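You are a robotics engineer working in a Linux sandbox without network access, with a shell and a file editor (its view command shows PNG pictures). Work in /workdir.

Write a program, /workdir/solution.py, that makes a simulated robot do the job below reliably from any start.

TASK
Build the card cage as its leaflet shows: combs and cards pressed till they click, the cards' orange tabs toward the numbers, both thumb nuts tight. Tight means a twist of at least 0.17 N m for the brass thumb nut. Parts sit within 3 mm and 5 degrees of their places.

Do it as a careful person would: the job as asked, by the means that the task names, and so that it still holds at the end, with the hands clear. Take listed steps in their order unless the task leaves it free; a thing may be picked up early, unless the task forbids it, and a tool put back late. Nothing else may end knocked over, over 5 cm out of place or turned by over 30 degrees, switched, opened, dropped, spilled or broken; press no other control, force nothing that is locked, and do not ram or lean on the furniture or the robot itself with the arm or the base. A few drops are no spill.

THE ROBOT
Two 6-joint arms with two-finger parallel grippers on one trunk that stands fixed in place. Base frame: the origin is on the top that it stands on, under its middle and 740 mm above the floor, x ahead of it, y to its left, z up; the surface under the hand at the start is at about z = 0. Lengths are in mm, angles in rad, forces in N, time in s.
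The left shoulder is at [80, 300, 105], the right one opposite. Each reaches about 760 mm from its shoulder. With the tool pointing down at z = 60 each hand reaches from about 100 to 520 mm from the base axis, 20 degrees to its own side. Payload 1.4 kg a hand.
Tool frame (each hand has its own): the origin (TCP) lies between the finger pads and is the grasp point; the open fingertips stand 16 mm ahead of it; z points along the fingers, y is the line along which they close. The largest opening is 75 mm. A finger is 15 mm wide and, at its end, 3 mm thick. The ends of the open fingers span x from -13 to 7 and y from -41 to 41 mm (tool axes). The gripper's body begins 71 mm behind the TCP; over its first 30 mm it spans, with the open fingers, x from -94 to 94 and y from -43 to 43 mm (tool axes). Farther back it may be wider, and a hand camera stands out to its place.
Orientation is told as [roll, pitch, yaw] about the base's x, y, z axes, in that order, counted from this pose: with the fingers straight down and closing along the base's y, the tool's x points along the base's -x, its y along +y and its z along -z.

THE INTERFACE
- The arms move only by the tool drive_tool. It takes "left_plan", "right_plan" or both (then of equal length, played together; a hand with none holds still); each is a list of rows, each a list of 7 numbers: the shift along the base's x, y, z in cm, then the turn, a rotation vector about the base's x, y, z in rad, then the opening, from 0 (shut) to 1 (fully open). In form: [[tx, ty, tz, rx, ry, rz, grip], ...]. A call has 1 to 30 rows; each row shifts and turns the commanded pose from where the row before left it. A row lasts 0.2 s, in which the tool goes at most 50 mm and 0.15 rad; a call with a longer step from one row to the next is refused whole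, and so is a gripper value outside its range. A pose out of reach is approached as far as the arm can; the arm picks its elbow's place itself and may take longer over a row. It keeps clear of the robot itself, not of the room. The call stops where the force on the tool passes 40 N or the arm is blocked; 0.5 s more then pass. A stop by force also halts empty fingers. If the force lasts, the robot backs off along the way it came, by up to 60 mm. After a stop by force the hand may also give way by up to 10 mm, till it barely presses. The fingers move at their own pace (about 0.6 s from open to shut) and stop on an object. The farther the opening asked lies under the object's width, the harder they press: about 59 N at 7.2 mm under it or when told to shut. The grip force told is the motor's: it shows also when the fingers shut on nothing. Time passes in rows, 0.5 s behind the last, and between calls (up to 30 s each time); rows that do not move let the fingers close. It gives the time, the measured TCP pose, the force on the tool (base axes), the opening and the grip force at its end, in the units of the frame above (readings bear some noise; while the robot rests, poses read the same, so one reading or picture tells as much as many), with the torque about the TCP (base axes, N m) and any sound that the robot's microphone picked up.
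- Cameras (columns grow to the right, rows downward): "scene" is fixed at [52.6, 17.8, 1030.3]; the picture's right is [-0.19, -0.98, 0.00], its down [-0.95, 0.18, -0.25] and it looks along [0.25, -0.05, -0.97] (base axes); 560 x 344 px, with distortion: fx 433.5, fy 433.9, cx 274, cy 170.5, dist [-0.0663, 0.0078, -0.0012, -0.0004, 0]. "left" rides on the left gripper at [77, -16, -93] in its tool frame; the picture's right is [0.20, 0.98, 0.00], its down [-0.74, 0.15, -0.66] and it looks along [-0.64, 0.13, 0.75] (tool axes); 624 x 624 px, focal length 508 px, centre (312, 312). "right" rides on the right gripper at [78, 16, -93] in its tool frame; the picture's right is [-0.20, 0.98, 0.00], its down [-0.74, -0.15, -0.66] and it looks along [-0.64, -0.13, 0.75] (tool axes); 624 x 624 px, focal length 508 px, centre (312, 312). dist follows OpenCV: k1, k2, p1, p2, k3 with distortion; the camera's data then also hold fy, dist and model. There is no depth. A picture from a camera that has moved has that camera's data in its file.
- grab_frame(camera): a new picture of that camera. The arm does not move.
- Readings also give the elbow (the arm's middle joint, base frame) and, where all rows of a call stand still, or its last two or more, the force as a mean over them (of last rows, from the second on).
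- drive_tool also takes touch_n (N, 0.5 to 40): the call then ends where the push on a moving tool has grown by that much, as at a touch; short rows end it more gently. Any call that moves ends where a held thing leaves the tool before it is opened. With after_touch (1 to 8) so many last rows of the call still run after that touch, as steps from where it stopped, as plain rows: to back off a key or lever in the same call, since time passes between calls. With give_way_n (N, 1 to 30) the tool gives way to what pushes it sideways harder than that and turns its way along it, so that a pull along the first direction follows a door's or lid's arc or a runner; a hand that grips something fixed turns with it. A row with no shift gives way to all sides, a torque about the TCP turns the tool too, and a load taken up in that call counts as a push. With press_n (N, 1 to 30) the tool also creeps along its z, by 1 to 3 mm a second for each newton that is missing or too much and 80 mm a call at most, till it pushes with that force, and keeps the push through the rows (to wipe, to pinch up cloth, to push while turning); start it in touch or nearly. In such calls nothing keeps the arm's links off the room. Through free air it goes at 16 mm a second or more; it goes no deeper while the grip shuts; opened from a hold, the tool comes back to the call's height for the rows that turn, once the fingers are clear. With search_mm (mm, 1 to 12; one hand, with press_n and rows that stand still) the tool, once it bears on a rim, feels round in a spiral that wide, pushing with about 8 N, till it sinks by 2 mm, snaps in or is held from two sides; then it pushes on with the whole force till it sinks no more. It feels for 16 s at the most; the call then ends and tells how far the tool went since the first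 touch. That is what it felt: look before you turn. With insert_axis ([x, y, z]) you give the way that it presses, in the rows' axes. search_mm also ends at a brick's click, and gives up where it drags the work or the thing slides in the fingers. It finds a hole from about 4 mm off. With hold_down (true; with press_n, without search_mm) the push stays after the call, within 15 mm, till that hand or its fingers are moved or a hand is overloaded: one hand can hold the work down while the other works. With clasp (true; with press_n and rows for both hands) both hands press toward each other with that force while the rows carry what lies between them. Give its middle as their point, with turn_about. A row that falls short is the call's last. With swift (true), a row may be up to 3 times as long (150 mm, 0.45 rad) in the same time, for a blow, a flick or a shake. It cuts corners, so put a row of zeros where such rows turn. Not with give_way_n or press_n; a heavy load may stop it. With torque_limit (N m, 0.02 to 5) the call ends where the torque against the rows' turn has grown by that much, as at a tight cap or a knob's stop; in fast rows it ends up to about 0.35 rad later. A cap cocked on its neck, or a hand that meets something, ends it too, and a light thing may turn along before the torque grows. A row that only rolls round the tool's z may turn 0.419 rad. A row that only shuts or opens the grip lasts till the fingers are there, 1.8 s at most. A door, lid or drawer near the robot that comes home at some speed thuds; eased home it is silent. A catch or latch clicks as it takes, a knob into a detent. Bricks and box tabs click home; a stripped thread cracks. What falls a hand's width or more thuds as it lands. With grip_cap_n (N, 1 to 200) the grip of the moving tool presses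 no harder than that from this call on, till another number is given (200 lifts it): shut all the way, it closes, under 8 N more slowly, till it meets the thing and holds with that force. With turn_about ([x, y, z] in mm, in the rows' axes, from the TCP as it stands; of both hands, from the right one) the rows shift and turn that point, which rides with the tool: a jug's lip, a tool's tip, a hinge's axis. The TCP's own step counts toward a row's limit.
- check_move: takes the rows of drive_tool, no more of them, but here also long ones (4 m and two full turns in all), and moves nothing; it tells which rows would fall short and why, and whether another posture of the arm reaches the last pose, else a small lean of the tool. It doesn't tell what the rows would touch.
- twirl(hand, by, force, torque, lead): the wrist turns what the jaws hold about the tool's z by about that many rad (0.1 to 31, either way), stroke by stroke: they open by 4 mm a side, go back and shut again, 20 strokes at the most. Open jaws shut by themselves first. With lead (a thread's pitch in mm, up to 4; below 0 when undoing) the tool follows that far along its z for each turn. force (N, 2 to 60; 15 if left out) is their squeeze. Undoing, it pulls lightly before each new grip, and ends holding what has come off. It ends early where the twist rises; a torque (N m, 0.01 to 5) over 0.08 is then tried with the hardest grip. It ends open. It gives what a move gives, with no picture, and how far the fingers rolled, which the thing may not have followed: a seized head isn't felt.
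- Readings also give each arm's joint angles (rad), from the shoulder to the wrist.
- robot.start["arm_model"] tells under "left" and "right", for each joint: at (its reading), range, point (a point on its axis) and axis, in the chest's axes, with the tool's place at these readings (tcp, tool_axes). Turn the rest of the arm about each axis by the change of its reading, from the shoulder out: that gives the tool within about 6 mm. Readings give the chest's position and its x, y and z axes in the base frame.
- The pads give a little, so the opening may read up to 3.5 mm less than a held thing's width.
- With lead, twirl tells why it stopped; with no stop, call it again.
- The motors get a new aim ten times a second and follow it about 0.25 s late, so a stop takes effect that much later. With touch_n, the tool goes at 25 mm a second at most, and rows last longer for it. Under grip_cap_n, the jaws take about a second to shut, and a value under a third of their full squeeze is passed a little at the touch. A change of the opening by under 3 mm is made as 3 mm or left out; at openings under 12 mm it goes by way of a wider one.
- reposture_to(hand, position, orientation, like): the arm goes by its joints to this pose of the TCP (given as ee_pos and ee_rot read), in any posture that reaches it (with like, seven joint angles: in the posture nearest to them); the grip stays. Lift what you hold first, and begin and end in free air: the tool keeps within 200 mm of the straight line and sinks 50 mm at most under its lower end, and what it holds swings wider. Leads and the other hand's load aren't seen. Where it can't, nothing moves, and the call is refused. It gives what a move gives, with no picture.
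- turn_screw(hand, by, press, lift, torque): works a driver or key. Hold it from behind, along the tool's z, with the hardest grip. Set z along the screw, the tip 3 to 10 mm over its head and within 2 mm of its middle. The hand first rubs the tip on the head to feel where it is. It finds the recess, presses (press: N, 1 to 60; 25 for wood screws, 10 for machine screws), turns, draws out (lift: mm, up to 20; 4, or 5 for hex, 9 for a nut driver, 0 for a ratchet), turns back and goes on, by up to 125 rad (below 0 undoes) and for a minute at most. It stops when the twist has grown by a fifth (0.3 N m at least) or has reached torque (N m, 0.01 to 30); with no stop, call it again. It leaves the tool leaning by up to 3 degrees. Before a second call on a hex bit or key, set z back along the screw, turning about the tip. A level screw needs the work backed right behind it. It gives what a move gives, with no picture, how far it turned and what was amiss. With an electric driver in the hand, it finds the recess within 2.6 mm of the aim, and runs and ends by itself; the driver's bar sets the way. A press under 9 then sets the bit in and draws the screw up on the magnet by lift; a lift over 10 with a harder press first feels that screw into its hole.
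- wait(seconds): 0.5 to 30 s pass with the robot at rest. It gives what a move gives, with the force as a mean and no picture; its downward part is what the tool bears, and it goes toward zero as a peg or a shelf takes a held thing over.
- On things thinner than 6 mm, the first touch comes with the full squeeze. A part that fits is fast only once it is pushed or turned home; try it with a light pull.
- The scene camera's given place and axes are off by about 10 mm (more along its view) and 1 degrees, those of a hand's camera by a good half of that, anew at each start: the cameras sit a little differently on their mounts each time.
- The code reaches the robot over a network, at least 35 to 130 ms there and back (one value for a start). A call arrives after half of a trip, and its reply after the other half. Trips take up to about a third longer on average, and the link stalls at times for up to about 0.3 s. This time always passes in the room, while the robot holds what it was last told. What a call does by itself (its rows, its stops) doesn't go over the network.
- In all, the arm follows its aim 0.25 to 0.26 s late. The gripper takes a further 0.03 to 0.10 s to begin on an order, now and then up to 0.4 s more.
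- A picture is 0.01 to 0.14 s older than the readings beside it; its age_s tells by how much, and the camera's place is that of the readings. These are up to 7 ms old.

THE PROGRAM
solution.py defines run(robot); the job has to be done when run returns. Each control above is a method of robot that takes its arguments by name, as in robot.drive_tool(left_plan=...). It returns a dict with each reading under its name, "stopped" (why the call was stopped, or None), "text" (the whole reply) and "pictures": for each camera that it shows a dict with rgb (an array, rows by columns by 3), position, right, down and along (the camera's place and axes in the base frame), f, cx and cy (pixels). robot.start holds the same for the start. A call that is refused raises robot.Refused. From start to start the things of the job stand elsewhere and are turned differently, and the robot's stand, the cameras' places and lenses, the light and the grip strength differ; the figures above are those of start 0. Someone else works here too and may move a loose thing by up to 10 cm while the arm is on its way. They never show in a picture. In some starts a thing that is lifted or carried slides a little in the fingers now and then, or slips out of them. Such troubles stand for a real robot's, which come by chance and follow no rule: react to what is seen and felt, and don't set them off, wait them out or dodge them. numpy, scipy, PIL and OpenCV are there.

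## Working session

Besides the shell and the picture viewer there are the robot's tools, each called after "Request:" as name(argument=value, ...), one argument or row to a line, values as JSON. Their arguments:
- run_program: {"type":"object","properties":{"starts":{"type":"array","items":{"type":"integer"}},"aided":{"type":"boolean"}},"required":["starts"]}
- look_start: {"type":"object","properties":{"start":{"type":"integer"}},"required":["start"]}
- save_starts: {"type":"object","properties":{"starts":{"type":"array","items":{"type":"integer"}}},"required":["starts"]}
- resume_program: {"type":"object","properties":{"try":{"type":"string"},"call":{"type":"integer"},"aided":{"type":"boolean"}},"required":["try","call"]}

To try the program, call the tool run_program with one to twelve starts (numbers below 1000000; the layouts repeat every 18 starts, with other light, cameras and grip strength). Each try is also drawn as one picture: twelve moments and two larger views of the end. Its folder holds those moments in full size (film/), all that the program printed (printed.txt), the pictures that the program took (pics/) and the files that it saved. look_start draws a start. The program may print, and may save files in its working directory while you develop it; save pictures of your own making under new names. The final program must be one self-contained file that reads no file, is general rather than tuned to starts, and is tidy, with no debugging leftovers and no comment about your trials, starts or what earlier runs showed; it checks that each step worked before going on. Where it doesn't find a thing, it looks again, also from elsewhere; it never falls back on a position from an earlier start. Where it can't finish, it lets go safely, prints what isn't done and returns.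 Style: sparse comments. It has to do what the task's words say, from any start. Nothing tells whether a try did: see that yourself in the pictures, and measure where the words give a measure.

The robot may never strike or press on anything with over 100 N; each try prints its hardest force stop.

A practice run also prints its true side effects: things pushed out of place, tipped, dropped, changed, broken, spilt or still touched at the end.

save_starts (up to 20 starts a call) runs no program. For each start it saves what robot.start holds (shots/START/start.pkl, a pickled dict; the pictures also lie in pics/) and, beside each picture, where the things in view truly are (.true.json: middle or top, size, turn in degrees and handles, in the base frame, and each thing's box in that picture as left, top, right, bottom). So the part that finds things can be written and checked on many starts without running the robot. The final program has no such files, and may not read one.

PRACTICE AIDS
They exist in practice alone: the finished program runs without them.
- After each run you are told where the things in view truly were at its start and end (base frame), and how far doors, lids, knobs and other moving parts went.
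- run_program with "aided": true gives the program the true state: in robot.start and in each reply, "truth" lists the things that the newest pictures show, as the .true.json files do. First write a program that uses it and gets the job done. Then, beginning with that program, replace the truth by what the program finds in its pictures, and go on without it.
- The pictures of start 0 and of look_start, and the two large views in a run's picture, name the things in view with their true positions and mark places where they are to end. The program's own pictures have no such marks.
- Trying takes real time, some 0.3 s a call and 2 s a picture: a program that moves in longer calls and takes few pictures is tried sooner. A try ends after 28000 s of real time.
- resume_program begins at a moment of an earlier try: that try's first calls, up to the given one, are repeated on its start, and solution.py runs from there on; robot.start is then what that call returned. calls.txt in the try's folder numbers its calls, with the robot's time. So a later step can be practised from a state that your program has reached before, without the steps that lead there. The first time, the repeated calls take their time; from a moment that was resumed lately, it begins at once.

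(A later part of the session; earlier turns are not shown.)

Request:
run_program(
  starts=[188,189,191,194,183,190,196,195],
  aided=true,
)

```text
start 188: the program ran to its end; ended at 1653 s after 968 calls; force stops 0; side effects: none; picture: runs/063_start188/film.png
truly, at the start (base frame, mm): spacer pillar middle [303.0, -420.0, 38.0], turned -90.0 degrees; spacer pillar middle [303.0, -475.0, 38.0], turned -90.0 degrees; locking bar middle [214.0, -250.0, 13.0], turned -90.0 degrees; guide comb middle [121.0, -495.0, 6.0], turned -27.0 degrees; guide comb middle [295.0, -221.0, 18.0], turned -80.0 degrees; power card middle [418.0, -541.0, 37.0], turned -90.0 degrees; processor card middle [418.0, -71.0, 37.0], turned -90.0 degrees; memory card middle [418.0, 19.0, 37.0], turned -90.0 degrees; memory card middle [418.0, -451.0, 37.0], turned -90.0 degrees; video card middle [288.0, -61.0, 37.0], turned -90.0 degrees; sound card middle [418.0, -26.0, 37.0], turned -90.0 degrees; port card middle [418.0, -496.0, 37.0], turned -90.0 degrees; brass thumb nut middle [139.0, -194.0, 7.0], turned -84.0 degrees; brass thumb nut middle [268.0, -375.0, 7.0], turned -102.0 degrees; steel thumb nut middle [374.0, 324.0, 76.0], turned -90.0 degrees; cooling fan middle [374.0, 380.0, 62.0], turned -90.0 degrees
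truly, at the end (base frame, mm): spacer pillar middle [417.0, -136.0, 46.0], turned -47.0 degrees; spacer pillar middle [418.0, -384.0, 46.0], turned -66.0 degrees; locking bar middle [418.0, -260.0, 84.0], turned -90.0 degrees; guide comb middle [459.0, -260.0, 30.0], turned -90.0 degrees; guide comb middle [377.0, -260.0, 30.0], turned -90.0 degrees; power card middle [418.0, -177.0, 49.0], turned -90.0 degrees; processor card middle [418.0, -205.0, 49.0], turned -90.0 degrees; memory card middle [418.0, -233.0, 49.0], turned -90.0 degrees; memory card middle [418.0, -261.0, 49.0], turned -90.0 degrees; video card middle [418.0, -289.0, 49.0], turned -90.0 degrees; sound card middle [418.0, -317.0, 49.0], turned -90.0 degrees; port card middle [418.0, -345.0, 49.0], turned -90.0 degrees; brass thumb nut middle [418.0, -136.0, 95.0], turned 29.0 degrees; brass thumb nut middle [418.0, -384.0, 95.0], turned -96.0 degrees; cooling fan middle [374.0, 380.0, 62.0], turned -90.0 degrees; heat sink middle [374.0, 380.0, 47.0], turned -90.0 degrees

start 189: the program ran to its end; ended at 2187 s after 1209 calls; force stops 0; side effects: none; picture: runs/063_start189/film.png
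truly, at the start (base frame, mm): spacer pillar middle [303.0, -420.0, 38.0], turned -90.0 degrees; spacer pillar middle [303.0, -475.0, 38.0], turned -90.0 degrees; locking bar middle [182.0, -342.0, 4.0], turned -96.0 degrees; guide comb middle [344.0, -306.0, 18.0], turned -90.0 degrees; guide comb middle [284.0, -219.0, 6.0], turned 100.0 degrees; power card middle [418.0, -541.0, 37.0], turned -90.0 degrees; processor card middle [418.0, -71.0, 37.0], turned -90.0 degrees; memory card middle [418.0, 19.0, 37.0], turned -90.0 degrees; memory card middle [418.0, -451.0, 37.0], turned -90.0 degrees; video card middle [288.0, -61.0, 37.0], turned -90.0 degrees; sound card middle [418.0, -26.0, 37.0], turned -90.0 degrees; port card middle [418.0, -496.0, 37.0], turned -90.0 degrees; brass thumb nut middle [208.0, -515.0, 7.0], turned 57.0 degrees; brass thumb nut middle [122.0, -431.0, 7.0], turned -50.0 degrees; steel thumb nut middle [374.0, 324.0, 76.0], turned -90.0 degrees; cooling fan middle [374.0, 380.0, 62.0], turned -90.0 degrees
truly, at the end (base frame, mm): spacer pillar middle [418.0, -136.0, 46.0], turned 37.0 degrees; spacer pillar middle [418.0, -384.0, 46.0], turned -45.0 degrees; locking bar middle [418.0, -260.0, 84.0], turned -90.0 degrees; guide comb middle [377.0, -260.0, 30.0], turned 90.0 degrees; guide comb middle [459.0, -260.0, 30.0], turned 90.0 degrees; power card middle [418.0, -177.0, 49.0], turned -90.0 degrees; processor card middle [418.0, -205.0, 49.0], turned -90.0 degrees; memory card middle [418.0, -261.0, 49.0], turned -90.0 degrees; memory card middle [418.0, -233.0, 49.0], turned -90.0 degrees; video card middle [418.0, -289.0, 49.0], turned -90.0 degrees; sound card middle [418.0, -317.0, 49.0], turned -90.0 degrees; port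 card middle [418.0, -345.0, 49.0], turned -90.0 degrees; brass thumb nut middle [418.0, -384.0, 95.0], turned 64.0 degrees; brass thumb nut middle [418.0, -136.0, 95.0], turned 47.0 degrees; steel thumb nut middle [374.0, 324.0, 76.0], turned -90.0 degrees; cooling fan middle [374.0, 380.0, 62.0], turned -90.0 degrees
trying again: stopped on the way: stopped in row 5 (right hand): the held thing left the tool; the commanded pose is now the measured one
trying again: stopped on the way: stopped in row 1 (right hand): the held thing left the tool; the commanded pose is now the measured one
solution.py:2499: RuntimeWarning: invalid value encountered in arccos
  share, N = _refine(shape, M, *a, **k); say('    refine', name_of(shape), at(N, shape.middle).round(), 'tilt %.0f share %.2f' % (np.degrees(np.arccos(N[2, 2])), share)); return share, N

start 191: the program ran to its end; ended at 1781 s after 993 calls; force stops 0; side effects: none; picture: runs/063_start191/film.png
truly, at the start (base frame, mm): spacer pillar middle [303.0, -420.0, 38.0], turned -90.0 degrees; spacer pillar middle [303.0, -475.0, 38.0], turned -90.0 degrees; locking bar middle [235.0, -244.0, 10.0], turned -63.0 degrees; guide comb middle [501.0, -186.0, 6.0], turned 91.0 degrees; guide comb middle [162.0, -511.0, 6.0], turned 36.0 degrees; power card middle [418.0, -541.0, 37.0], turned -90.0 degrees; processor card middle [418.0, -71.0, 37.0], turned -90.0 degrees; memory card middle [418.0, 19.0, 37.0], turned -90.0 degrees; memory card middle [418.0, -451.0, 37.0], turned -90.0 degrees; video card middle [288.0, -61.0, 37.0], turned -90.0 degrees; sound card middle [418.0, -26.0, 37.0], turned -90.0 degrees; port card middle [418.0, -496.0, 37.0], turned -90.0 degrees; brass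 thumb nut middle [302.0, -540.0, 7.0], turned -19.0 degrees; brass thumb nut middle [347.0, -322.0, 7.0], turned -134.0 degrees; steel thumb nut middle [374.0, 324.0, 76.0], turned -90.0 degrees; cooling fan middle [374.0, 380.0, 62.0], turned -90.0 degrees
truly, at the end (base frame, mm): spacer pillar middle [418.0, -136.0, 46.0], turned -44.0 degrees; spacer pillar middle [418.0, -384.0, 46.0], turned -64.0 degrees; locking bar middle [418.0, -260.0, 84.0], turned 90.0 degrees; guide comb middle [459.0, -260.0, 30.0], turned -90.0 degrees; guide comb middle [377.0, -260.0, 30.0], turned -90.0 degrees; power card middle [418.0, -177.0, 49.0], turned -90.0 degrees; processor card middle [418.0, -205.0, 49.0], turned -90.0 degrees; memory card middle [418.0, -233.0, 49.0], turned -90.0 degrees; memory card middle [418.0, -261.0, 49.0], turned -90.0 degrees; video card middle [418.0, -289.0, 49.0], turned -90.0 degrees; sound card middle [418.0, -317.0, 49.0], turned -90.0 degrees; port card middle [418.0, -345.0, 49.0], turned -90.0 degrees; brass thumb nut middle [418.0, -384.0, 95.0], turned -26.0 degrees; brass thumb nut middle [418.0, -136.0, 95.0], turned -155.0 degrees; heat sink middle [374.0, 380.0, 47.0], turned -90.0 degrees; open console middle [388.0, 380.0, 42.0], turned -90.0 degrees

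start 194: the program ran to its end; ended at 1837 s after 1005 calls; force stops 0; side effects: none; picture: runs/063_start194/film.png
truly, at the start (base frame, mm): spacer pillar middle [303.0, -420.0, 38.0], turned -90.0 degrees; spacer pillar middle [303.0, -475.0, 38.0], turned -90.0 degrees; locking bar middle [176.0, -267.0, 9.0], turned -109.0 degrees; guide comb middle [311.0, -238.0, 18.0], turned -82.0 degrees; guide comb middle [138.0, -497.0, 6.0], turned 145.0 degrees; power card middle [418.0, -541.0, 37.0], turned -90.0 degrees; processor card middle [418.0, -71.0, 37.0], turned -90.0 degrees; memory card middle [418.0, 19.0, 37.0], turned -90.0 degrees; memory card middle [418.0, -451.0, 37.0], turned -90.0 degrees; video card middle [288.0, -61.0, 37.0], turned -90.0 degrees; sound card middle [418.0, -26.0, 37.0], turned -90.0 degrees; port card middle [418.0, -496.0, 37.0], turned -90.0 degrees; brass thumb nut middle [503.0, -273.0, 7.0], turned -92.0 degrees; brass thumb nut middle [493.0, -330.0, 7.0], turned -81.0 degrees; steel thumb nut middle [374.0, 324.0, 76.0], turned -90.0 degrees; cooling fan middle [374.0, 380.0, 62.0], turned -90.0 degrees
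truly, at the end (base frame, mm): spacer pillar middle [418.0, -136.0, 46.0], turned -52.0 degrees; spacer pillar middle [418.0, -384.0, 46.0], turned -63.0 degrees; locking bar middle [418.0, -260.0, 84.0], turned -90.0 degrees; guide comb middle [377.0, -260.0, 30.0], turned -90.0 degrees; guide comb middle [459.0, -260.0, 30.0], turned -90.0 degrees; power card middle [418.0, -177.0, 49.0], turned -90.0 degrees; processor card middle [418.0, -205.0, 49.0], turned -90.0 degrees; memory card middle [418.0, -261.0, 49.0], turned -90.0 degrees; memory card middle [418.0, -233.0, 49.0], turned -90.0 degrees; video card middle [418.0, -289.0, 49.0], turned -90.0 degrees; sound card middle [418.0, -317.0, 49.0], turned -90.0 degrees; port card middle [418.0, -345.0, 49.0], turned -90.0 degrees; brass thumb nut middle [418.0, -384.0, 95.0], turned -70.0 degrees; brass thumb nut middle [418.0, -136.0, 95.0], turned 20.0 degrees; steel thumb nut middle [374.0, 324.0, 76.0], turned -90.0 degrees; cooling fan middle [374.0, 380.0, 62.0], turned -90.0 degrees
trying again: the nut is not where it was

start 183: the program ran to its end; ended at 1929 s after 1036 calls; force stops 0; side effects: none; picture: runs/063_start183/film.png
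truly, at the start (base frame, mm): spacer pillar middle [203.0, -220.0, 38.0], turned -90.0 degrees; spacer pillar middle [203.0, -275.0, 38.0], turned -90.0 degrees; locking bar middle [96.0, -16.0, 12.0], turned -79.0 degrees; guide comb middle [395.0, 163.0, 6.0], turned 93.0 degrees; guide comb middle [155.0, -57.0, 18.0], turned -90.0 degrees; power card middle [318.0, -341.0, 37.0], turned -90.0 degrees; processor card middle [318.0, 129.0, 37.0], turned -90.0 degrees; memory card middle [318.0, 219.0, 37.0], turned -90.0 degrees; memory card middle [318.0, -251.0, 37.0], turned -90.0 degrees; video card middle [188.0, 139.0, 37.0], turned -90.0 degrees; sound card middle [318.0, 174.0, 37.0], turned -90.0 degrees; port card middle [318.0, -296.0, 37.0], turned -90.0 degrees; brass thumb nut middle [411.0, -350.0, 7.0], turned -140.0 degrees; scrap tray middle [298.0, 365.0, 11.0], turned -90.0 degrees; steel thumb nut middle [274.0, 524.0, 76.0], turned -90.0 degrees; leaflet middle [527.0, -60.0, 133.0], turned -90.0 degrees
truly, at the end (base frame, mm): spacer pillar middle [318.0, -184.0, 46.0], turned -62.0 degrees; spacer pillar middle [318.0, 64.0, 46.0], turned -16.0 degrees; locking bar middle [318.0, -61.0, 84.0], turned 90.0 degrees; guide comb middle [359.0, -60.0, 30.0], turned 90.0 degrees; guide comb middle [277.0, -60.0, 30.0], turned -90.0 degrees; power card middle [318.0, 23.0, 49.0], turned -90.0 degrees; processor card middle [318.0, -5.0, 49.0], turned -90.0 degrees; memory card middle [318.0, -32.0, 49.0], turned -90.0 degrees; memory card middle [318.0, -61.0, 49.0], turned -90.0 degrees; video card middle [318.0, -88.0, 49.0], turned -90.0 degrees; sound card middle [318.0, -117.0, 49.0], turned -90.0 degrees; port card middle [318.0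, -145.0, 49.0], turned -90.0 degrees; brass thumb nut middle [318.0, 64.0, 95.0], turned -42.0 degrees; brass thumb nut middle [318.0, -184.0, 95.0], turned -91.0 degrees; scrap tray middle [298.0, 365.0, 11.0], turned -90.0 degrees; steel thumb nut middle [274.0, 524.0, 76.0], turned -90.0 degrees
trying again: the bar is not where it was
trying again: the hand met something

start 190: the program ran to its end; ended at 1706 s after 983 calls; force stops 0; side effects: none; picture: runs/063_start190/film.png
truly, at the start (base frame, mm): spacer pillar middle [303.0, -320.0, 38.0], turned -90.0 degrees; spacer pillar middle [303.0, -375.0, 38.0], turned -90.0 degrees; locking bar middle [218.0, -152.0, 13.0], turned -90.0 degrees; guide comb middle [339.0, -167.0, 18.0], turned -94.0 degrees; guide comb middle [278.0, -155.0, 18.0], turned -101.0 degrees; power card middle [418.0, -441.0, 37.0], turned -90.0 degrees; processor card middle [418.0, 29.0, 37.0], turned -90.0 degrees; memory card middle [418.0, -351.0, 37.0], turned -90.0 degrees; video card middle [288.0, 39.0, 37.0], turned -90.0 degrees; port card middle [418.0, -396.0, 37.0], turned -90.0 degrees; brass thumb nut middle [234.0, -360.0, 7.0], turned 48.0 degrees; brass thumb nut middle [121.0, -239.0, 7.0], turned -49.0 degrees; scrap tray middle [398.0, 265.0, 11.0], turned -90.0 degrees; open console middle [388.0, 480.0, 42.0], turned -90.0 degrees; leaflet middle [617.0, -231.0, 133.0], turned -95.0 degrees; leaflet middle [627.0, 480.0, 133.0], turned -90.0 degrees
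truly, at the end (base frame, mm): spacer pillar middle [418.0, -36.0, 46.0], turned -49.0 degrees; spacer pillar middle [418.0, -284.0, 46.0], turned -71.0 degrees; locking bar middle [418.0, -160.0, 84.0], turned -90.0 degrees; guide comb middle [377.0, -160.0, 30.0], turned -90.0 degrees; guide comb middle [459.0, -160.0, 30.0], turned -90.0 degrees; power card middle [418.0, -77.0, 49.0], turned -90.0 degrees; processor card middle [418.0, -105.0, 49.0], turned -90.0 degrees; memory card middle [418.0, -161.0, 49.0], turned -90.0 degrees; memory card middle [418.0, -133.0, 49.0], turned -90.0 degrees; video card middle [418.0, -189.0, 49.0], turned -90.0 degrees; sound card middle [418.0, -217.0, 49.0], turned -90.0 degrees; port card middle [418.0, -245.0, 49.0], turned -90.0 degrees; brass thumb nut middle [418.0, -284.0, 95.0], turned 67.0 degrees; brass thumb nut middle [418.0, -36.0, 95.0], turned 47.0 degrees; scrap tray middle [398.0, 265.0, 11.0], turned -90.0 degrees; open console middle [388.0, 480.0, 42.0], turned -90.0 degrees
trying again: the green card is not home yet

start 196: the program ran to its end; ended at 1666 s after 987 calls; force stops 0; side effects: none; picture: runs/063_start196/film.png
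truly, at the start (base frame, mm): spacer pillar middle [303.0, -220.0, 38.0], turned -90.0 degrees; spacer pillar middle [303.0, -275.0, 38.0], turned -90.0 degrees; locking bar middle [221.0, -66.0, 13.0], turned -88.0 degrees; guide comb middle [319.0, -49.0, 18.0], turned -89.0 degrees; guide comb middle [265.0, 2.0, 18.0], turned -94.0 degrees; power card middle [418.0, -341.0, 37.0], turned -90.0 degrees; processor card middle [418.0, 129.0, 37.0], turned -90.0 degrees; memory card middle [418.0, 219.0, 37.0], turned -90.0 degrees; memory card middle [418.0, -251.0, 37.0], turned -90.0 degrees; video card middle [288.0, 139.0, 37.0], turned -90.0 degrees; sound card middle [418.0, 174.0, 37.0], turned -90.0 degrees; port card middle [418.0, -296.0, 37.0], turned -90.0 degrees; brass thumb nut middle [172.0, -111.0, 7.0], turned -124.0 degrees; brass thumb nut middle [555.0, -268.0, 7.0], turned -12.0 degrees; scrap tray middle [398.0, 365.0, 11.0], turned -90.0 degrees; steel thumb nut middle [374.0, 524.0, 76.0], turned -90.0 degrees
truly, at the end (base frame, mm): spacer pillar middle [419.0, 64.0, 46.0], turned -14.0 degrees; spacer pillar middle [418.0, -184.0, 46.0], turned -50.0 degrees; locking bar middle [418.0, -60.0, 84.0], turned -90.0 degrees; guide comb middle [377.0, -60.0, 30.0], turned -90.0 degrees; guide comb middle [459.0, -60.0, 30.0], turned -90.0 degrees; power card middle [418.0, 23.0, 49.0], turned -90.0 degrees; processor card middle [418.0, -4.0, 49.0], turned -90.0 degrees; memory card middle [418.0, -32.0, 49.0], turned -90.0 degrees; memory card middle [418.0, -61.0, 49.0], turned -90.0 degrees; video card middle [418.0, -88.0, 49.0], turned -90.0 degrees; sound card middle [418.0, -117.0, 49.0], turned -90.0 degrees; port card middle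 [418.0, -145.0, 49.0], turned -90.0 degrees; brass thumb nut middle [418.0, 64.0, 95.0], turned -86.0 degrees; brass thumb nut middle [418.0, -184.0, 95.0], turned -3.0 degrees; scrap tray middle [398.0, 365.0, 11.0], turned -90.0 degrees; cooling fan middle [374.0, 580.0, 62.0], turned -90.0 degrees
trying again: the yellow card is not home yet

start 195: the program ran to its end; ended at 1830 s after 1070 calls; force stops 0; side effects: none; picture: runs/063_start195/film.png
truly, at the start (base frame, mm): spacer pillar middle [303.0, -220.0, 38.0], turned -90.0 degrees; spacer pillar middle [303.0, -275.0, 38.0], turned -90.0 degrees; locking bar middle [237.0, -51.0, 10.0], turned -88.0 degrees; guide comb middle [500.0, -124.0, 6.0], turned -90.0 degrees; guide comb middle [127.0, 12.0, 6.0], turned 94.0 degrees; power card middle [418.0, -341.0, 37.0], turned -90.0 degrees; processor card middle [418.0, 129.0, 37.0], turned -90.0 degrees; memory card middle [418.0, 219.0, 37.0], turned -90.0 degrees; memory card middle [418.0, -251.0, 37.0], turned -90.0 degrees; video card middle [288.0, 139.0, 37.0], turned -90.0 degrees; sound card middle [418.0, 174.0, 37.0], turned -90.0 degrees; port card middle [418.0, -296.0, 37.0], turned -90.0 degrees; brass thumb nut middle [508.0, -384.0, 7.0], turned 60.0 degrees; brass thumb nut middle [341.0, -81.0, 7.0], turned 151.0 degrees; scrap tray middle [398.0, 365.0, 11.0], turned -90.0 degrees; steel thumb nut middle [374.0, 524.0, 76.0], turned -90.0 degrees
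truly, at the end (base frame, mm): spacer pillar middle [418.0, 64.0, 46.0], turned -32.0 degrees; spacer pillar middle [418.0, -184.0, 46.0], turned -106.0 degrees; locking bar middle [418.0, -60.0, 84.0], turned -90.0 degrees; guide comb middle [377.0, -60.0, 30.0], turned -90.0 degrees; guide comb middle [459.0, -60.0, 30.0], turned 90.0 degrees; power card middle [418.0, 23.0, 49.0], turned -90.0 degrees; processor card middle [418.0, -5.0, 49.0], turned -90.0 degrees; memory card middle [418.0, -33.0, 49.0], turned -90.0 degrees; memory card middle [418.0, -61.0, 49.0], turned -90.0 degrees; video card middle [418.0, -89.0, 49.0], turned -90.0 degrees; sound card middle [418.0, -117.0, 49.0], turned -90.0 degrees; port card middle [418.0, -145.0, 49.0], turned -90.0 degrees; brass thumb nut middle [418.0, -184.0, 95.0], turned -163.0 degrees; brass thumb nut middle [418.0, 64.0, 95.0], turned 118.0 degrees; scrap tray middle [398.0, 365.0, 11.0], turned -90.0 degrees; steel thumb nut middle [374.0, 524.0, 76.0], turned -90.0 degrees
trying again: the yellow card is not where it was
```

```bash
cd /workdir; ./mk; cp solution.py good_v2.py; grep -h "PRINT\|would meet" runs/063_*/dev.txt | cut -c1-200; for r in runs/063_*; do echo $r; grep "stroke True" $r/dev.txt | cut -c1-120 | tail -4; done
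```

```text
PRINT trying again: the bar is not where it was
PRINT trying again: the hand met something
PRINT trying again: stopped on the way: stopped in row 5 (right hand): the held thing left the tool; the commanded pose is now the measured one
PRINT trying again: stopped on the way: stopped in row 1 (right hand): the held thing left the tool; the commanded pose is now the measured one
PRINT trying again: the green card is not home yet
PRINT trying again: the nut is not where it was
PRINT trying again: the yellow card is not where it was
PRINT trying again: the yellow card is not home yet
runs/063_start183
  stroke True True [ -1.41  -0.12  -0.61  -0.26   0.23 -10.02] [-41.0]
  stroke True True [ 0.28  0.35 -2.09 -0.15  0.04 -0.78] [-42.0]
  stroke True True [ -0.24   0.4    0.35   0.19  -0.41 -14.59] [-42.0, -90.0]
  stroke True True [ 0.37 -1.26 -0.77 -0.21 -0.37 -1.46] [-42.0, -91.0]
runs/063_start188
  stroke True True [  0.35   0.52   0.22   0.34   0.05 -15.57] [29.0, -102.0]
  stroke True True [-0.58  0.38 -0.17 -0.01 -0.24 -8.61] [29.0, -102.0]
  stroke True True [ -0.07   0.39  -0.96   0.03  -0.03 -18.11] [29.0, -95.0]
  stroke True True [-0.11  0.82 -0.66 -0.15 -0.16 -5.32] [29.0, -96.0]
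runs/063_start189
  stroke True True [ -0.02   1.12  -0.72  -0.01  -0.36 -18.61] [57.0, 49.0]
  stroke True True [-0.07 -1.32  1.03 -0.25 -0.25 -2.86] [57.0, 47.0]
  stroke True True [  0.63   1.06   0.47   0.16  -0.42 -25.74] [65.0, 47.0]
  stroke True True [-0.01 -0.56 -0.24 -0.3   0.27 -1.87] [64.0, 47.0]
runs/063_start190
  stroke True True [ -1.72   1.6    0.11   0.63   0.02 -20.66] [48.0, 48.0]
  stroke True True [-0.52  0.36  0.41  0.2  -0.17 -1.49] [48.0, 47.0]
  stroke True True [ -0.22   0.7   -1.48  -0.21  -0.25 -12.75] [68.0, 47.0]
  stroke True True [ 0.5   0.19  0.44 -0.28 -0.15 -8.39] [67.0, 47.0]
runs/063_start191
  stroke True True [ -1.36   1.46  -0.54   0.25  -0.28 -20.82] [-19.0, -155.0]
  stroke True True [ -1.24   1.79   0.43   0.29   0.01 -12.94] [-19.0, -156.0]
  stroke True True [ -0.69   2.58  -0.25   0.03  -0.22 -25.38] [-25.0, -155.0]
  stroke True True [ 0.48  1.01  0.38 -0.38 -0.15 -1.18] [-26.0, -155.0]
runs/063_start194
  stroke True True [ -1.2    0.9    0.79   0.55  -0.4  -17.24] [-90.0, 21.0]
  stroke True True [-0.25  0.37 -0.   -0.07 -0.38 -1.32] [-90.0, 20.0]
  stroke True True [ -0.36   0.93  -0.48  -0.38  -0.07 -14.63] [-70.0, 20.0]
  stroke True True [  0.67   1.02  -0.01  -0.06  -0.17 -10.65] [-70.0, 20.0]
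runs/063_start195
  stroke True True [  0.24   2.86  -1.67   0.15   0.18 -20.84] [120.0]
  stroke True True [  0.2    1.75   0.17  -0.34  -0.26 -10.58] [118.0]
  stroke True True [ -1.2    0.03  -1.54  -0.2   -0.57 -16.74] [-163.0, 118.0]
  stroke True True [  1.02   1.52  -1.67   0.98  -0.3  -13.83] [-163.0, 118.0]
runs/063_start196
  stroke True True [  0.2    0.57  -0.1   -0.32  -0.44 -13.53] [-85.0, -12.0]
  stroke True True [ 1.42  1.47  0.29 -0.17 -0.66 -3.5 ] [-86.0, -12.0]
  stroke True True [ -0.16  -1.17  -0.83  -0.4   -0.2  -14.35] [-86.0, -2.0]
  stroke True True [-0.25 -0.54 -0.25  0.02 -0.35 -3.31] [-86.0, -3.0]
```

```bash
cd /workdir; cat lib/b_colours.py lib/c_shape.py; sed -n 1,59p lib/d_parts.py
```

```text
# ---------------------------------------------------------------- colours

# Per colour, with the table top as grey of brightness 1: hue and its tolerance in degrees,
# then the ramps (from, to) of saturation and of brightness that rise into it and fall out of it.
PALETTE = {
    'other': (0, 999, (-2, -1, 8, 9), (-2, -1, 8, 9)),
    'green': (143, 28, (.07, .18, 8, 9), (.03, .08, 8, 9)),
    'black': (0, 999, (-2, -1, .2, .35), (-2, -1, .45, .65)),
    'grey': (0, 999, (-2, -1, .1, .18), (.25, .42, 8, 9)),
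    'cream': (45, 32, (.025, .05, .18, .28), (.2, .35, 8, 9)),
    'paper': (40, 35, (.025, .045, .16, .26), (.5, .8, 8, 9)),
    'white': (50, 45, (.012, .03, .12, .2), (.25, .42, 8, 9)),
    'brass': (44, 16, (.13, .28, 8, 9), (.08, .16, 8, 9)),
    'orange': (23, 13, (.3, .5, 8, 9), (.15, .3, 8, 9)),
    'red': (3, 14, (.25, .45, 8, 9), (.05, .12, 8, 9)),
    'yellow': (46, 13, (.2, .38, 8, 9), (.1, .2, 8, 9)),
    'blue': (225, 22, (.1, .25, 8, 9), (.06, .14, 8, 9)),
}
CODE = {name: k for k, name in enumerate(PALETTE)}
HIDDEN, NOTHING = -2, -1
GLARE = np.array([1.06, 1.02, .92])  # overexposed spots count as cream


def tone(rgb):
    """Hue, saturation and brightness."""
    r, g, b = rgb[..., 0], rgb[..., 1], rgb[..., 2]
    value = (r + g + b) / 3
    x, y = r - (g + b) / 2, (g - b) * .866
    return np.degrees(np.arctan2(y, x)), np.hypot(x, y) / (value + .05) * 2 / 3, value


def likeness(code, tones):
    hue, tolerance, *ramps = list(PALETTE.values())[code]
    like = ramp(np.abs((tones[0] - hue + 180) % 360 - 180), tolerance * 1.2, tolerance * .7)
    for x, (a, b, c, d) in zip(tones[1:], ramps):
        like = like * ramp(x, a, b) * ramp(x, d, c)
    return like


# ---------------------------------------------------------------- shapes

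def box(x, y, z):
    return np.array(list(itertools.product(x, y, z)), float)


def rod(x, y, r, z, n=24):
    turns = (np.arange(n) + .5) * 2 * PI / n
    return np.array([[x + r * np.cos(a), y + r * np.sin(a), h] for a in turns for h in z])


def hole(x, y, z, r, colour, n=10):
    """Outline points of a dark hole in a face that looks up (z above 0) or down."""
    turns = np.arange(n) * 2 * PI / n
    return [[x + r * c, y + r * s, z, -s, c, 0, 0, 0, 1 if z > 0 else -1, -c, -s, 0, CODE[colour], CODE['other']]
            for c, s in zip(np.cos(turns), np.sin(turns))]


class Shape:
    """Convex solids (corners, colour), points along their edges, and boxes that enclose them.

    A face loses its colour where the cosine of the viewing angle is below `sheen`.
    """

    def __init__(self, solids, marks=(), step=3., bulk=None, sheen=0.):
        self.solids, self.sheen = solids, sheen
        self.corners = np.vstack([V for V, _ in solids])
        self.low, self.high = self.corners.min(0), self.corners.max(0)
        self.middle = (self.low + self.high) / 2
        self.bulk = [(T(p=(V.min(0) + V.max(0)) / 2), np.ptp(V, axis=0) / 2) for V in bulk or [self.corners]]
        self.parts, rows = [], list(marks)
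        for V, colour in solids:
            hull, code = ConvexHull(V), CODE.get(colour, HIDDEN)
            self.parts.append((np.unique(hull.equations.round(5), axis=0), code, V.mean(0), norm(V - V.mean(0)).max()))
            for i, k in np.ndindex(hull.neighbors.shape if colour not in (None, 'grey') else (0, 0)):
                n1, n2 = hull.equations[[i, hull.neighbors[i, k]], :3]
                if hull.neighbors[i, k] > i and n1 @ n2 < .9995:
                    a, b = V[np.delete(hull.simplices[i], k)]
                    n = max(1, int(norm(b - a) / step))
                    rows += [[*(a + (b - a) * (m + .5) / n), *unit(b - a), *n1, *n2, code, NOTHING] for m in range(n)]
        rows = np.array(rows).reshape(-1, 14)
        self.P, self.tangent, self.n1, self.n2 = (rows[:, k:k + 3] for k in (0, 3, 6, 9))
        self.inside, self.outside = rows[:, 12].astype(int), rows[:, 13].astype(int)

    def joined(self, other, M):
        """This shape with another one fixed to it at M."""
        shape = Shape(self.solids + [(at(M, V), colour) for V, colour in other.solids], step=4)
        shape.bulk = self.bulk + [(M @ N, half) for N, half in other.bulk]
        return shape

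    def balls(self):
        """Points along the edges of the enclosing box, as balls of no radius."""
        rim = box(*[np.linspace(a, b, int((b - a) / 7) + 2) for a, b in zip(self.low, self.high)])
        rim = rim[((rim == self.low) | (rim == self.high)).sum(1) >= 2]
        return np.c_[rim, np.zeros(len(rim))]

    def skin(self):
        """Points on the faces, their normals scaled to the area that each counts for, and their colours."""
        main, rows = self.solids[0][1], []
        body = np.vstack([V for V, colour in self.solids if colour == main])
        for V, colour, n in [(body, main, 58)] + [(V, colour, 3) for V, colour in self.solids if colour != main]:
            areas = np.ptp(V, axis=0).prod() / np.ptp(V, axis=0)
            areas *= 1 if V is body else 500 / areas.sum()
            for axis, sign in itertools.product(range(3), (1, -1)):
                k = np.arange(round(n * areas[axis] / areas.sum()) + (V is body)) + .5
                aims = V.min(0) + np.ptp(V, axis=0) * np.insert(np.c_[k / len(k), k * .618 % 1], axis, .5, 1)
                normal = sign * np.eye(3)[axis]
                eye = self.middle + 5000 * normal
                far, code = self.cast(eye, unit(aims - eye))
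                rows += [[*(eye + t * unit(aim - eye)), *normal * areas[axis] / len(k), CODE[colour]]
                         for t, aim in zip(far[code == CODE[colour]], aims[code == CODE[colour]])]
        rows = np.float32(rows)
        return rows[:, :3], rows[:, 3:6], rows[:, 6].astype(int)

    def contains(self, X):
        return np.any([(X @ E[:, :3].T + E[:, 3]).max(1) < 0 for E, code, _, _ in self.parts if code != HIDDEN], 0)

    def cast(self, eye, D):
        """Distance along each ray to the first solid, and that solid's colour."""
        far, colour = np.full(len(D), np.inf), np.full(len(D), NOTHING)
        for E, code, centre, radius in self.parts:
            near = np.nonzero((centre - eye) @ (centre - eye) - (D @ (centre - eye)) ** 2 < radius ** 2)[0]
            if len(near):
                rate = D[near] @ E[:, :3].T
                t = -(E[:, :3] @ eye + E[:, 3]) / np.where(np.abs(rate) < 1e-9, 1e-9, rate)
                enter, leave = np.where(rate < 0, t, 0).max(1), np.where(rate >= 0, t, np.inf).min(1)
                hit = (enter < leave) & (enter < far[near])
                far[near[hit]], colour[near[hit]] = enter[hit], code
        return far, colour


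# The cage's frame lies on its board, with slot 1 toward +y and the numbers toward -x.
# A part's frame lies at the middle of its underside and is turned as in the finished cage.
BOARD, PITCH, PIN_X, PIN_Y, STUD_Y, STUD_TOP = 11.6, 28., 41., 101., 124., 86.
CARDS = ['red', 'black', 'green', 'green', 'blue', 'yellow', 'white']


def cage_shape():
    sockets = [box((-33.2, 25.3), (k * PITCH - 4.4, k * PITCH + 4.4), (0, 12)) for k in range(-3, 4)]
    pins = [rod(x, y, 1.6, (0, 11), 4) for x in (PIN_X, -PIN_X) for y in (PIN_Y, -PIN_Y)]
    studs, feet = ([rod(0, y, r, z, 8) for y in (STUD_Y, -STUD_Y)] for r, z in ((2.2, (0, STUD_TOP)), (6, (-6, 0))))
    board, spacer = (box((-51.8, 51.8), (-111.9, 111.9), z) for z in ((-1.06, 0), (-6, -1.06)))
    plate = box((-62, 62), (-138, 138), (-BOARD, -6))
    solids = [(board, 'green')] + [(V, 'grey') for V in [plate] + studs] + [(V, 'black') for V in [spacer] + sockets]
    return Shape(solids + [(V, None) for V in pins + feet], step=4,
                 bulk=[plate, np.vstack([board, spacer]), np.vstack(sockets)] + pins + studs + feet)


def comb_shape():
    solids = [box((-6, 6), (-106.1, 106.1), (0, 8.1))]
    slits = [-97.3] + [k * PITCH for k in range(-3, 4)] + [97.3]
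    for a, b in zip(slits, slits[1:]):
        tooth, tip = box((-6, 6), (a + 1.2, b - 1.2), (8, 31.1)), box((-6, 6), (a + 3.8, b - 3.8), [35.2])
        solids.append(np.vstack([tooth, tip]))
    holes = [mark for y in (PIN_Y, -PIN_Y) for z in (0, 8.1) for mark in hole(0, y, z, 1.9, 'cream')]
    shadows = [[6 * face, y + 1.2 * side, z, 0, 0, 1, face, 0, 0, 0, -side, 0, CODE['other'], CODE['black']]
               for face, side, y, z in itertools.product((1, -1), (1, -1), slits[1:-1], range(11, 30, 4))]
    return Shape([(V, 'cream') for V in solids], holes + shadows, 2.5)


def card_shape(colour):
    """A card. Its contacts and chips give no clean edges, but they tell which way round it lies."""
    faces = [(box((-43.7, 43.7), (-.8, .8), (7.3, 63)), colour), (box((-43.8, -34.2), (-2, 2), (55, 63.1)), 'orange')]
    contacts = box((-30, 22), (-.8, .8), (0, 7.3))
    chips = [(box(x, (-3.5, -.8), z), 'black') for x in ((-25, -7), (8, 23)) for z in ((16, 23), (29, 36))]
    shape = Shape(faces + [(contacts, 'other'), (box((-30, 30), (-3.5, -.8), (14, 44)), None)], step=2)
    shape.skin = Shape(faces + [(contacts, 'brass')] + chips).skin
    return shape


def holder_shape():
    solids = [box((-37.7, 37.7), (-8.7, 8.7), (-5, 7))]
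    solids += [box((28 * s, 37.7 * s), (-8.7, 8.7), (7, 20)) for s in (1, -1)]
    return Shape([(V, 'black') for V in solids], bulk=solids)


def bar_shape():
    V = np.vstack([box((-10, 10), (-132, 132), (0, 8.2)), box((-8, 8), (-134.1, 134.1), (0, 8.2))])
    return Shape([(V, 'red')], hole(0, STUD_Y, 8.2, 2.7, 'red') + hole(0, -STUD_Y, 8.2, 2.7, 'red'), sheen=.17)


def finger_solids():
    """The finger on the tool's +y side, its pad at y = 0."""
    levels = [box(x, y, [z]) for x, y, z in (((-6, 7.1), (-.3, 2.7), 16), ((-28.9, 7.1), (0, 7.5), -10.5),
                                             ((-51, 7.1), (2.3, 17.7), -35), ((-82, 7.1), (3, 30), -60))]
    return [(np.vstack(pair), None) for pair in zip(levels, levels[1:])]


def finger_outline(width):
    """The edges of both fingers that the hand's camera sees against the background."""
```

```bash
cd /workdir; cat lib/e_vision.py lib/f_find.py
```

```text
# ---------------------------------------------------------------- pictures

def camera_pose(picture):
    axes = np.array([picture['right'], picture['down'], picture['along']]).T
    return T(Rotation.from_matrix(axes).as_matrix(), picture['position'])


class View:
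    """A picture with its camera's pose; `covers` are the (shape, pose) pairs of the robot that hide part of it."""

    def __init__(self, picture, C, white, covers=()):
        self.picture, self.C, self.white, self.covers = picture, C, white, list(covers)
        self.f, self.c = picture['f'], np.array([picture['cx'], picture['cy']]) - .5
        raw = cv2.GaussianBlur(picture['rgb'].astype(np.float32), (0, 0), .7)
        glare = (ramp(raw.max(-1), 243, 253) * ramp(raw.min(-1), 200, 220))[..., None]
        self.rgb = np.float32((1 - glare) * raw / white + glare * (raw / white).mean(-1, keepdims=True) * GLARE)
        self.size = np.array(self.rgb.shape[1::-1])

    @property
    def eye(self):
        return self.C[:3, 3]

    def project(self, X):
        local = (X - self.eye) @ self.C[:3, :3]
        return local[..., :2] / np.maximum(local[..., 2:], 1) * self.f + self.c

    def rays(self, U):
        flat = (np.asarray(U, float) - self.c) / self.f
        return unit(np.concatenate([flat, np.ones_like(flat[..., :1])], -1)) @ self.C[:3, :3].T

    def sample(self, U):
        U = U.astype(np.float32)
        return cv2.remap(self.rgb, U[..., 0], U[..., 1], cv2.INTER_LINEAR, borderMode=cv2.BORDER_REPLICATE)

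    def tones(self):
        return tone(cv2.resize(self.rgb, None, fx=.5, fy=.5, interpolation=cv2.INTER_AREA))

    def within(self, U, rim=3):
        return ((U > rim) & (U < self.size - 1 - rim)).all(-1)


def cast(things, eye, D):
    far, colour = np.full(len(D), np.inf), np.full(len(D), NOTHING)
    for shape, M in things:
        t, code = shape.cast(at(inv(M), eye), D @ M[:3, :3])
        hit = t < far
        far[hit], colour[hit] = t[hit], code[hit]
    return far, colour


def outline(view, shape, M, others):
    """The points of a shape's outline that a view should show, their normals, and the colours on both sides."""
    eye = unit(at(inv(M), view.eye) - shape.P)
    d1, d2, mark = (eye * shape.n1).sum(1), (eye * shape.n2).sum(1), shape.outside >= 0
    X = at(M, shape.P)
    U = view.project(X)
    i = np.nonzero(np.where(mark, d1 > .3, (d1 - shape.sheen) * (d2 - shape.sheen) < 0) & view.within(U, 4))[0]
    X, U, mark = X[i], U[i], mark[i]
    if not len(i):
        return i, U, i, i
    N = unit(view.project(X + .3 * shape.tangent[i] @ M[:3, :3].T) - U)[:, ::-1] * [-1, 1]
    out = np.where(mark[:, None], shape.n2[i], shape.n1[i] + shape.n2[i]) @ M[:3, :3].T
    N *= np.where(((view.project(X + .1 * out) - U) * N).sum(1) < 0, -1, 1)[:, None]
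    rays = view.rays(np.vstack([U + k * N for k in (0, -1.5, 1.5, 3)]))
    far, colour = (a.reshape(4, -1) for a in cast([(shape, M), *others, *view.covers], view.eye, rays))
    distance = norm(X - view.eye)
    outside = np.where(mark, shape.outside[i], colour[2])
    clutter = distance + np.where(shape.inside[i] == CODE['black'], 200, 3)  # black does not show against a hand
    ok = (far[0] > distance - .7) & (far[2:] > distance - 4).all(0) & ((colour != HIDDEN) | (far > clutter))[:3].all(0)
    ok &= mark | (colour[1] == shape.inside[i]) & (outside != shape.inside[i])
    spots = np.rint(U * distance.mean() / view.f) @ [1, 1e4]  # a face seen edge-on piles up its edges
    ok = np.nonzero(ok)[0][np.unique(spots[ok], return_index=True)[1]]
    return i[ok], N[ok], shape.inside[i][ok], np.where(outside == CODE['paper'], 0, np.maximum(outside, 0))[ok]


def edges(view, U, N, inside, outside, reach):
    """For each point, the offsets along its normal and how much each looks like the expected edge."""
    t = np.arange(-reach - 3, reach + 4)
    line = U[:, None] + t[:, None] * N[:, None]
    P = sum(view.sample(line + k * (N[:, ::-1] * [1, -1])[:, None]) for k in (-1.2, 0, 1.2)) / 3
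    g = norm(P[:, :-2] - P[:, 2:])
    a, b, c = g[:, 1:-3], g[:, 2:-2], g[:, 3:-1]
    before, after = (P[:, :-6] + P[:, 1:-5]) / 2, (P[:, 6:] + P[:, 5:-1]) / 2
    q = np.zeros_like(b)
    for k, m in set(zip(inside, outside)):
        rows = (inside == k) & (outside == m)
        inner, outer = tone(before[rows]), tone(after[rows])
        behind = np.maximum(likeness(m, outer), .5 * ramp(outer[2], .35, .2))
        glint = .5 * ramp((before[rows] * view.white).max(-1), 235, 250) * (k == CODE['brass'])
        q[rows] = np.maximum(likeness(k, inner), glint) * behind * (1 - .8 * likeness(k, outer) * (k != CODE['other']))
    q *= (b >= a) & (b > c) & view.within(line[:, 3:-3], 2)
    faint = .012 + .03 * P[:, 3:-3].mean(-1)
    return t[3:-3] + np.clip(.5 * (a - c) / np.minimum(a - 2 * b + c, -1e-6), -.5, .5), q * b * b / (b * b + faint ** 2)


class Fit:
    """A shape's pose from its edges in some views, with M0 and cov as what was known before."""

    def __init__(self, shape, M0, cov, views, others=(), reach=(12, 6, 3), start=None):
        M, W0 = M0 if start is None else start, np.linalg.inv(cov)
        for R in reach:
            data = []
            for view in views:
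                i, N, inside, outside = outline(view, shape, M, others)
                if len(i) > 2:
                    U = view.project(at(M, shape.P[i]))
                    data.append((view, shape.P[i], N, U, *edges(view, U, N, inside, outside, R)))
            for sigma in np.maximum(R * np.array([.7, .5, .35, .25, .17]), .7):
                H, g, self.found, self.count = W0.copy(), -W0 @ gap(M, M0), 0, 0
                for view, P, N, U, t, q in data:
                    X = at(M, P)
                    V = view.project(X)
                    r = t - ((V - U) * N).sum(1)[:, None]
                    w = q * np.exp(-.5 * (r / sigma) ** 2)
                    r, w = (w * r).sum(1) / (w.sum(1) + 1e-9), w.sum(1) / (w.sum(1) + .15)
                    G = np.stack([((view.project(X + .1 * e) - V) * N).sum(1) * 10 for e in np.eye(3)], 1)
                    J = np.hstack([G, np.cross(X - M[:3, 3], G)])
                    weighted = J.T * w / (1.5 ** 2 + (sigma / 2) ** 2)
                    H += weighted @ J
                    g += weighted @ r
                    self.found += (w > .5).sum()
                    self.count += len(w)
                M = nudge(M, np.linalg.solve(H, g))
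        self.M, self.cov, self.share = M, np.linalg.inv(H), self.found / max(self.count, 1)


def shifts(shape, M, view, others, radius, most=1):
    """The picture shifts, within a radius, that best lay a shape's outline on edges."""
    i, N, inside, outside = outline(view, shape, M, others)
    if len(i) < 6:
        return [np.zeros(2)]
    q = edges(view, view.project(at(M, shape.P[i])), N, inside, outside, int(radius * 1.42) + 2)[1]
    q = cv2.GaussianBlur(cv2.dilate(q, np.ones((1, 3))), (0, 1), 2)
    S = np.array(list(itertools.product(range(-radius, radius + 1, 2), repeat=2)), float)
    score = q[np.arange(len(i)), np.rint(S @ N.T).astype(int) + q.shape[1] // 2].mean(1)
    best = []
    for _ in range(most):
        best.append(S[score.argmax()])
        score[norm(S - best[-1]) < 12] = 0
    return best


def slid(M, shape, view, pixels):
    """M moved across a view by so many pixels."""
    depth = (at(M, shape.middle) - view.eye) @ view.C[:3, 2]
    return moved(M, view.C[:3, :2] @ (pixels / view.f) * depth)


def search(shape, M, cov, view, others):
    """The best fit in one view, looked for as widely as the doubt about the pose asks."""
    def merit(fit):
        return fit.found - (fit.count - fit.found + gap(fit.M, M) @ np.linalg.solve(cov, gap(fit.M, M))) / 2

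    doubt = np.sqrt(cov.diagonal()[:3].sum()) * view.f / norm(at(M, shape.middle) - view.eye)
    fits = [Fit(shape, M, cov, [view], others, (9, 5, 3))]
    if doubt > 7:
        starts = [slid(M, shape, view, s) for s in shifts(shape, M, view, others, int(min(80, doubt * 2)), 4)]
        fits += [Fit(shape, M, cov, [view], others, (16, 9, 5, 3), start) for start in starts]
    for y in (PITCH, -PITCH, PITCH, -PITCH) * int(doubt > 30 and shape.high[1] > 100):  # slots and teeth repeat
        fits.append(Fit(shape, M, cov, [view], others, (16, 9, 5, 3), max(fits, key=merit).M @ T(p=[0, y, 0])))
    return max(fits, key=merit)


def table_white(views):
    """The colour of the lit table top in front of the robot."""
    grid, found = box(np.arange(60, 330, 6), np.arange(-340, 340, 6), [0]), []
    for view in views:
        U = view.project(grid)
        free = view.within(U) & np.isinf(cast(view.covers, view.eye, unit(grid - view.eye))[0])
        found += list(view.picture['rgb'][tuple(np.rint(U[free]).astype(int).T[::-1])] + .1)
    value = np.mean(found, 1)
    hues = np.array(found) / value[:, None]
    return hues[(norm(hues - np.median(hues, 0)) < .05) & (value > 60)].mean(0) * np.percentile(value, 65)


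# ---------------------------------------------------------------- finding things

GRID, COARSE = 2.5, 156
CAMERA_DOUBT = spread(2.2, .008)


def refine(shape, M, cov, views, others):
    """Fits a shape in the views that show it best, each with its own camera error; gives share found and pose."""
    def worth(view):
        U = view.project(at(M, shape.P[outline(view, shape, M, others)[0]]))
        return len(U) * np.linalg.det(np.cov(U.T) + np.eye(2)) ** .3 if len(U) > 8 else 0

    near = [view for view in views if view.within(view.project(at(M, shape.corners[::3]))).any()]
    fits = []
    for view in sorted(near, key=worth, reverse=True)[:6]:
        if fits and worth(view) == 0:
            break
        S = cov + CAMERA_DOUBT
        fits.append(fit := search(shape, M, S, view, others))
        if fit.share > .5:
            gain = cov @ np.linalg.inv(S)
            M, cov = nudge(M, gain @ gap(fit.M, M)), cov - gain @ (S - fit.cov) @ gain.T
    shares = sorted(fit.found / (fit.count + 3) for fit in fits) or [0]
    return np.average(shares, weights=np.linspace(1, 2, len(shares))), M


def tally(shape, M, views, others):
    """How many points of a shape's outline some views show about M, and how many they miss."""
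    fits = [Fit(shape, M, CAMERA_DOUBT, [view], others, (9, 5, 3)) for view in views]
    return sum(fit.found for fit in fits), sum(fit.count - fit.found for fit in fits)


def better(shape, M, rivals, views, others):
    """The one of some rival poses in which a shape shows clearly better than at M; or None."""
    found, missed = tally(shape, M, views, others)
    if not rivals or found > 7 * missed + 10:
        return None
    merit, M = max(((np.subtract(*tally(shape, N, views, others)), N) for N in rivals), key=first)
    return M if merit > max(found - missed, 0) + max(12, .25 * (found + missed)) else None


def lengthwise(shape, M):
    """Poses along the length of a long shape, which look much like M."""
    return [M @ T(p=[0, k * PITCH / 2, 0]) for k in range(-7, 8) if k and shape.high[1] > 100]


class Plan:
    """A patch of the table seen from above: maps of how well some views agree on a colour at a height."""

    def __init__(self, views, low, high, scenery):
        self.views, self.low, self.known = views, np.array(low, float), {}
        self.size = tuple(((np.array(high) - low) / GRID).astype(int)[::-1])
        self.ground = np.stack(np.meshgrid(*map(np.arange, self.size))[::-1], -1) * GRID + self.low
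        for view in views:
            self.known[view] = (np.full(COARSE ** 2, np.inf), np.full(COARSE ** 2, NOTHING))
            self.cover(view.covers, [view])
        self.cover(scenery)

    def cover(self, things, views=None):
        """Notes known things, which hide what lies behind them and explain their own colour."""
        self.layers = {}
        shares = (np.stack(np.meshgrid(np.arange(COARSE), np.arange(COARSE)), -1).reshape(-1, 2) + .5) / COARSE
        for view in views or self.views:
            far, colour = cast(things, view.eye, view.rays(shares * view.size - .5))
            nearest, colours = self.known[view]
            colours[far < nearest] = colour[far < nearest]
            np.minimum(nearest, far, out=nearest)

    def layer(self, code, z):
        if (code, z) not in self.layers:
            X, total, weight = np.dstack([self.ground, np.full(self.size[::-1], z)]).astype(np.float32), 0, .5
            for view in self.views:
                far, colour = (a.reshape(COARSE, -1) for a in self.known[view])
                explained = np.isin(colour, (code, HIDDEN, CODE['paper']))
                far = cv2.erode(np.where(explained, 0, np.minimum(far, 900)).astype(np.float32), np.ones((3, 3)))
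                U = ((view.project(X) + .5) / view.size).astype(np.float32)
                like, far = (cv2.remap(a, U * len(a) - .5, None, cv2.INTER_LINEAR)
                             for a in (likeness(code, view.tones).astype(np.float32), far))
                distance = norm(X - view.eye)
                trust = (distance < far + 9) * ramp(distance, 750, 250)
                total, weight = total + trust * like, weight + trust
            self.layers[code, z] = (total / weight).astype(np.float32)
        return self.layers[code, z]

    def candidates(self, shape, rest, turns, most, taken=()):
        """The best poses, with their scores, for a shape that rests in a given way and is turned by one of `turns`."""
        corners = at(rest, shape.corners)
        low, high = corners.min(0), corners.max(0)
        reach = np.arange(-(n := int(norm(corners[:, :2]).max() / GRID) + 5), n + 1) * GRID
        slices = []
        for share in (.6,) if high[2] - low[2] < 25 else (.3, .6, .93):
            z = round(low[2] + share * (high[2] - low[2]))
            X = at(inv(rest), box(reach, reach, [z]))
            masks = {}
            for E, code, _, _ in shape.parts:
                masks[code] = masks.get(code, False) | ((X @ E[:, :3].T + E[:, 3]).max(1) < 1.4).reshape(len(reach), -1)
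            for code, mask in masks.items():
                if code > 0 and code != CODE['grey'] and mask.any():
                    inner, outer = (cv2.dilate(np.float32(mask), np.ones((k, k))) for k in (3, 9))
                    kernel = mask / mask.sum() - .6 * (outer - inner) / (outer - inner).sum()
                    slices.append((self.layer(code, z), np.float32(kernel)))
        scores = []
        for turn in turns:
            A = cv2.getRotationMatrix2D((n, n), np.degrees(turn), 1)
            turned = [(layer, cv2.warpAffine(kernel, A, kernel.shape)) for layer, kernel in slices]
            scores.append(sum(cv2.filter2D(layer, -1, kernel, borderType=cv2.BORDER_CONSTANT)
                              for layer, kernel in turned) / len(slices))
        best, turn, found = np.max(scores, 0), np.argmax(scores, 0), []
        for M, half in taken:
            best[(np.abs((self.ground - M[:2, 3]) @ M[:2, :2]) < half).all(-1)] = 0
        for _ in range(most):
            spot = np.unravel_index(best.argmax(), best.shape)
            found.append((best[spot], T(Rz(turns[turn[spot]]), [*self.ground[spot], 0]) @ rest))
            best[norm(self.ground - self.ground[spot]) < 10 + n * GRID * .4] = 0
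        return found

    def evidence(self, view, codes, main):
        """Maps of how much each pixel speaks for some colours rather than for what is known, and of the free depth."""
        size = view.tones[0].shape
        far, colour = (cv2.resize(np.float32(a).reshape(COARSE, -1), size, interpolation=0) for a in self.known[view])
        expected = np.zeros(size)
        for code in set(np.unique(colour).astype(int)) - {NOTHING}:
            like = 1 if code in (HIDDEN, CODE['paper']) else likeness(code, view.tones)
            expected = np.maximum(expected, like * cv2.dilate(np.uint8(colour == code), np.ones((7, 7))))
        leads = [like - np.maximum(expected, 1 - like) for like in (likeness(code, view.tones) for code in codes)]
        against = 1 if main == CODE['black'] else .4  # shade and reflections take colours away, but add black
        maps = [cv2.GaussianBlur(np.float32(np.maximum(lead, against * lead)), (0, 0), 1.5) for lead in leads]
        far[[0, -1]] = far[:, [0, -1]] = 0
        return np.array(maps), far

    def poses(self, shape, levels):
        """The best poses for a shape that may lie or lean in any way, with the area in mm² that speaks for each."""
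        points, normals, codes = shape.skin
        main, body = codes[0], points[codes == codes[0]]
        middle = (body.min(0) + body.max(0)) / 2
        points = points - middle
        codes, channel = np.unique(codes, return_inverse=True)
        evidence = {view: self.evidence(view, codes, main) for view in self.views}
        corners = box(*zip(shape.low, shape.high)) - middle

        def score(R, p):
            p[:, 2] = np.maximum(p[:, 2], -(R[:, 2] @ corners.T).min(1) - 3)
            total = np.zeros(len(R))
            for view, (maps, far) in evidence.items():
                i = np.nonzero(view.within(view.project(p), -150))[0]
                distance = norm(p[i] - view.eye)
                facing = np.float32(np.einsum('ni,nij->nj', unit(view.eye - p[i]), R[i])) @ normals.T
                x, y, z = (np.float32(R[i].transpose(0, 2, 1) @ axis) @ points.T
                           + np.float32((p[i] - view.eye) @ axis)[:, None] for axis in view.C[:3, :3].T)
                scale = np.float32(view.f / 2) / np.maximum(z, 1)
                u, v = (np.clip(a * scale + np.float32(c / 2), 0, len(far) - 1).astype(int)
                        for a, c in zip((x, y), view.c))
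                seen = (facing > 0) & (x * x + y * y + z * z < (far[v, u] + 4) ** 2)
                total[i] += (maps[channel, v, u] * facing * seen).sum(1) * ramp(distance, 750, 250)
            return total

        def tilts(sizes):
            return Rotation.from_rotvec(RNG.normal(size=(len(sizes), 3)) * sizes[:, None]).as_matrix()

        n, volume = 24000, np.float64([self.layer(main, z) for z in levels]).ravel() + 1e-3
        seeds = [RNG.choice(len(odds), n // 2, p=odds / odds.sum()) for odds in (volume ** 2, volume ** 6)]
        level, spot = np.divmod(np.ravel(seeds), np.prod(self.size))
        p = np.c_[self.ground.reshape(-1, 2)[spot], levels[level]]
        R = Rotation.from_rotvec(RNG.uniform(-PI, PI, (n, 1)) * UP).as_matrix() @ tilts(RNG.random(n) ** 2 * .7)
        R = R @ Rotation.create_group('O').as_matrix()[RNG.integers(24, size=n)]
        best, flips = score(R, p), Rotation.create_group('D2').as_matrix()
        for most_kept, rounds, size in ((2000, 15, 14), (500, 60, 9), (160, 150, 6)):
            cells = collections.defaultdict(itertools.count)
            keep = [k for k in np.argsort(-best) if next(cells[tuple(p[k] // 30)]) < most_kept / 12][:most_kept]
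            R, p, best, n = R[keep], p[keep], best[keep], len(keep)
            for k in range(rounds):
                sizes = size * RNG.random(n) ** 1.5
                flip = flips[RNG.integers(4, size=n) * (k % 3 == 0)]
                S = tilts(sizes / norm(points).max() * RNG.uniform(0, 2, n)) @ R @ flip
                q = p + RNG.normal(size=(n, 3)) * (sizes * RNG.random(n))[:, None]
                gained = (new := score(S, q)) > best
                R[gained], p[gained], best[gained] = S[gained], q[gained], new[gained]
        found = []
        for k in np.argsort(-best):
            M = T(R[k], p[k]) @ T(p=-middle)
            if all(norm(at(M, shape.skin[0])[:, None] - at(N, shape.skin[0])).min(1).mean() > 7 for _, N in found):
                found.append((best[k], M))
        return found
```

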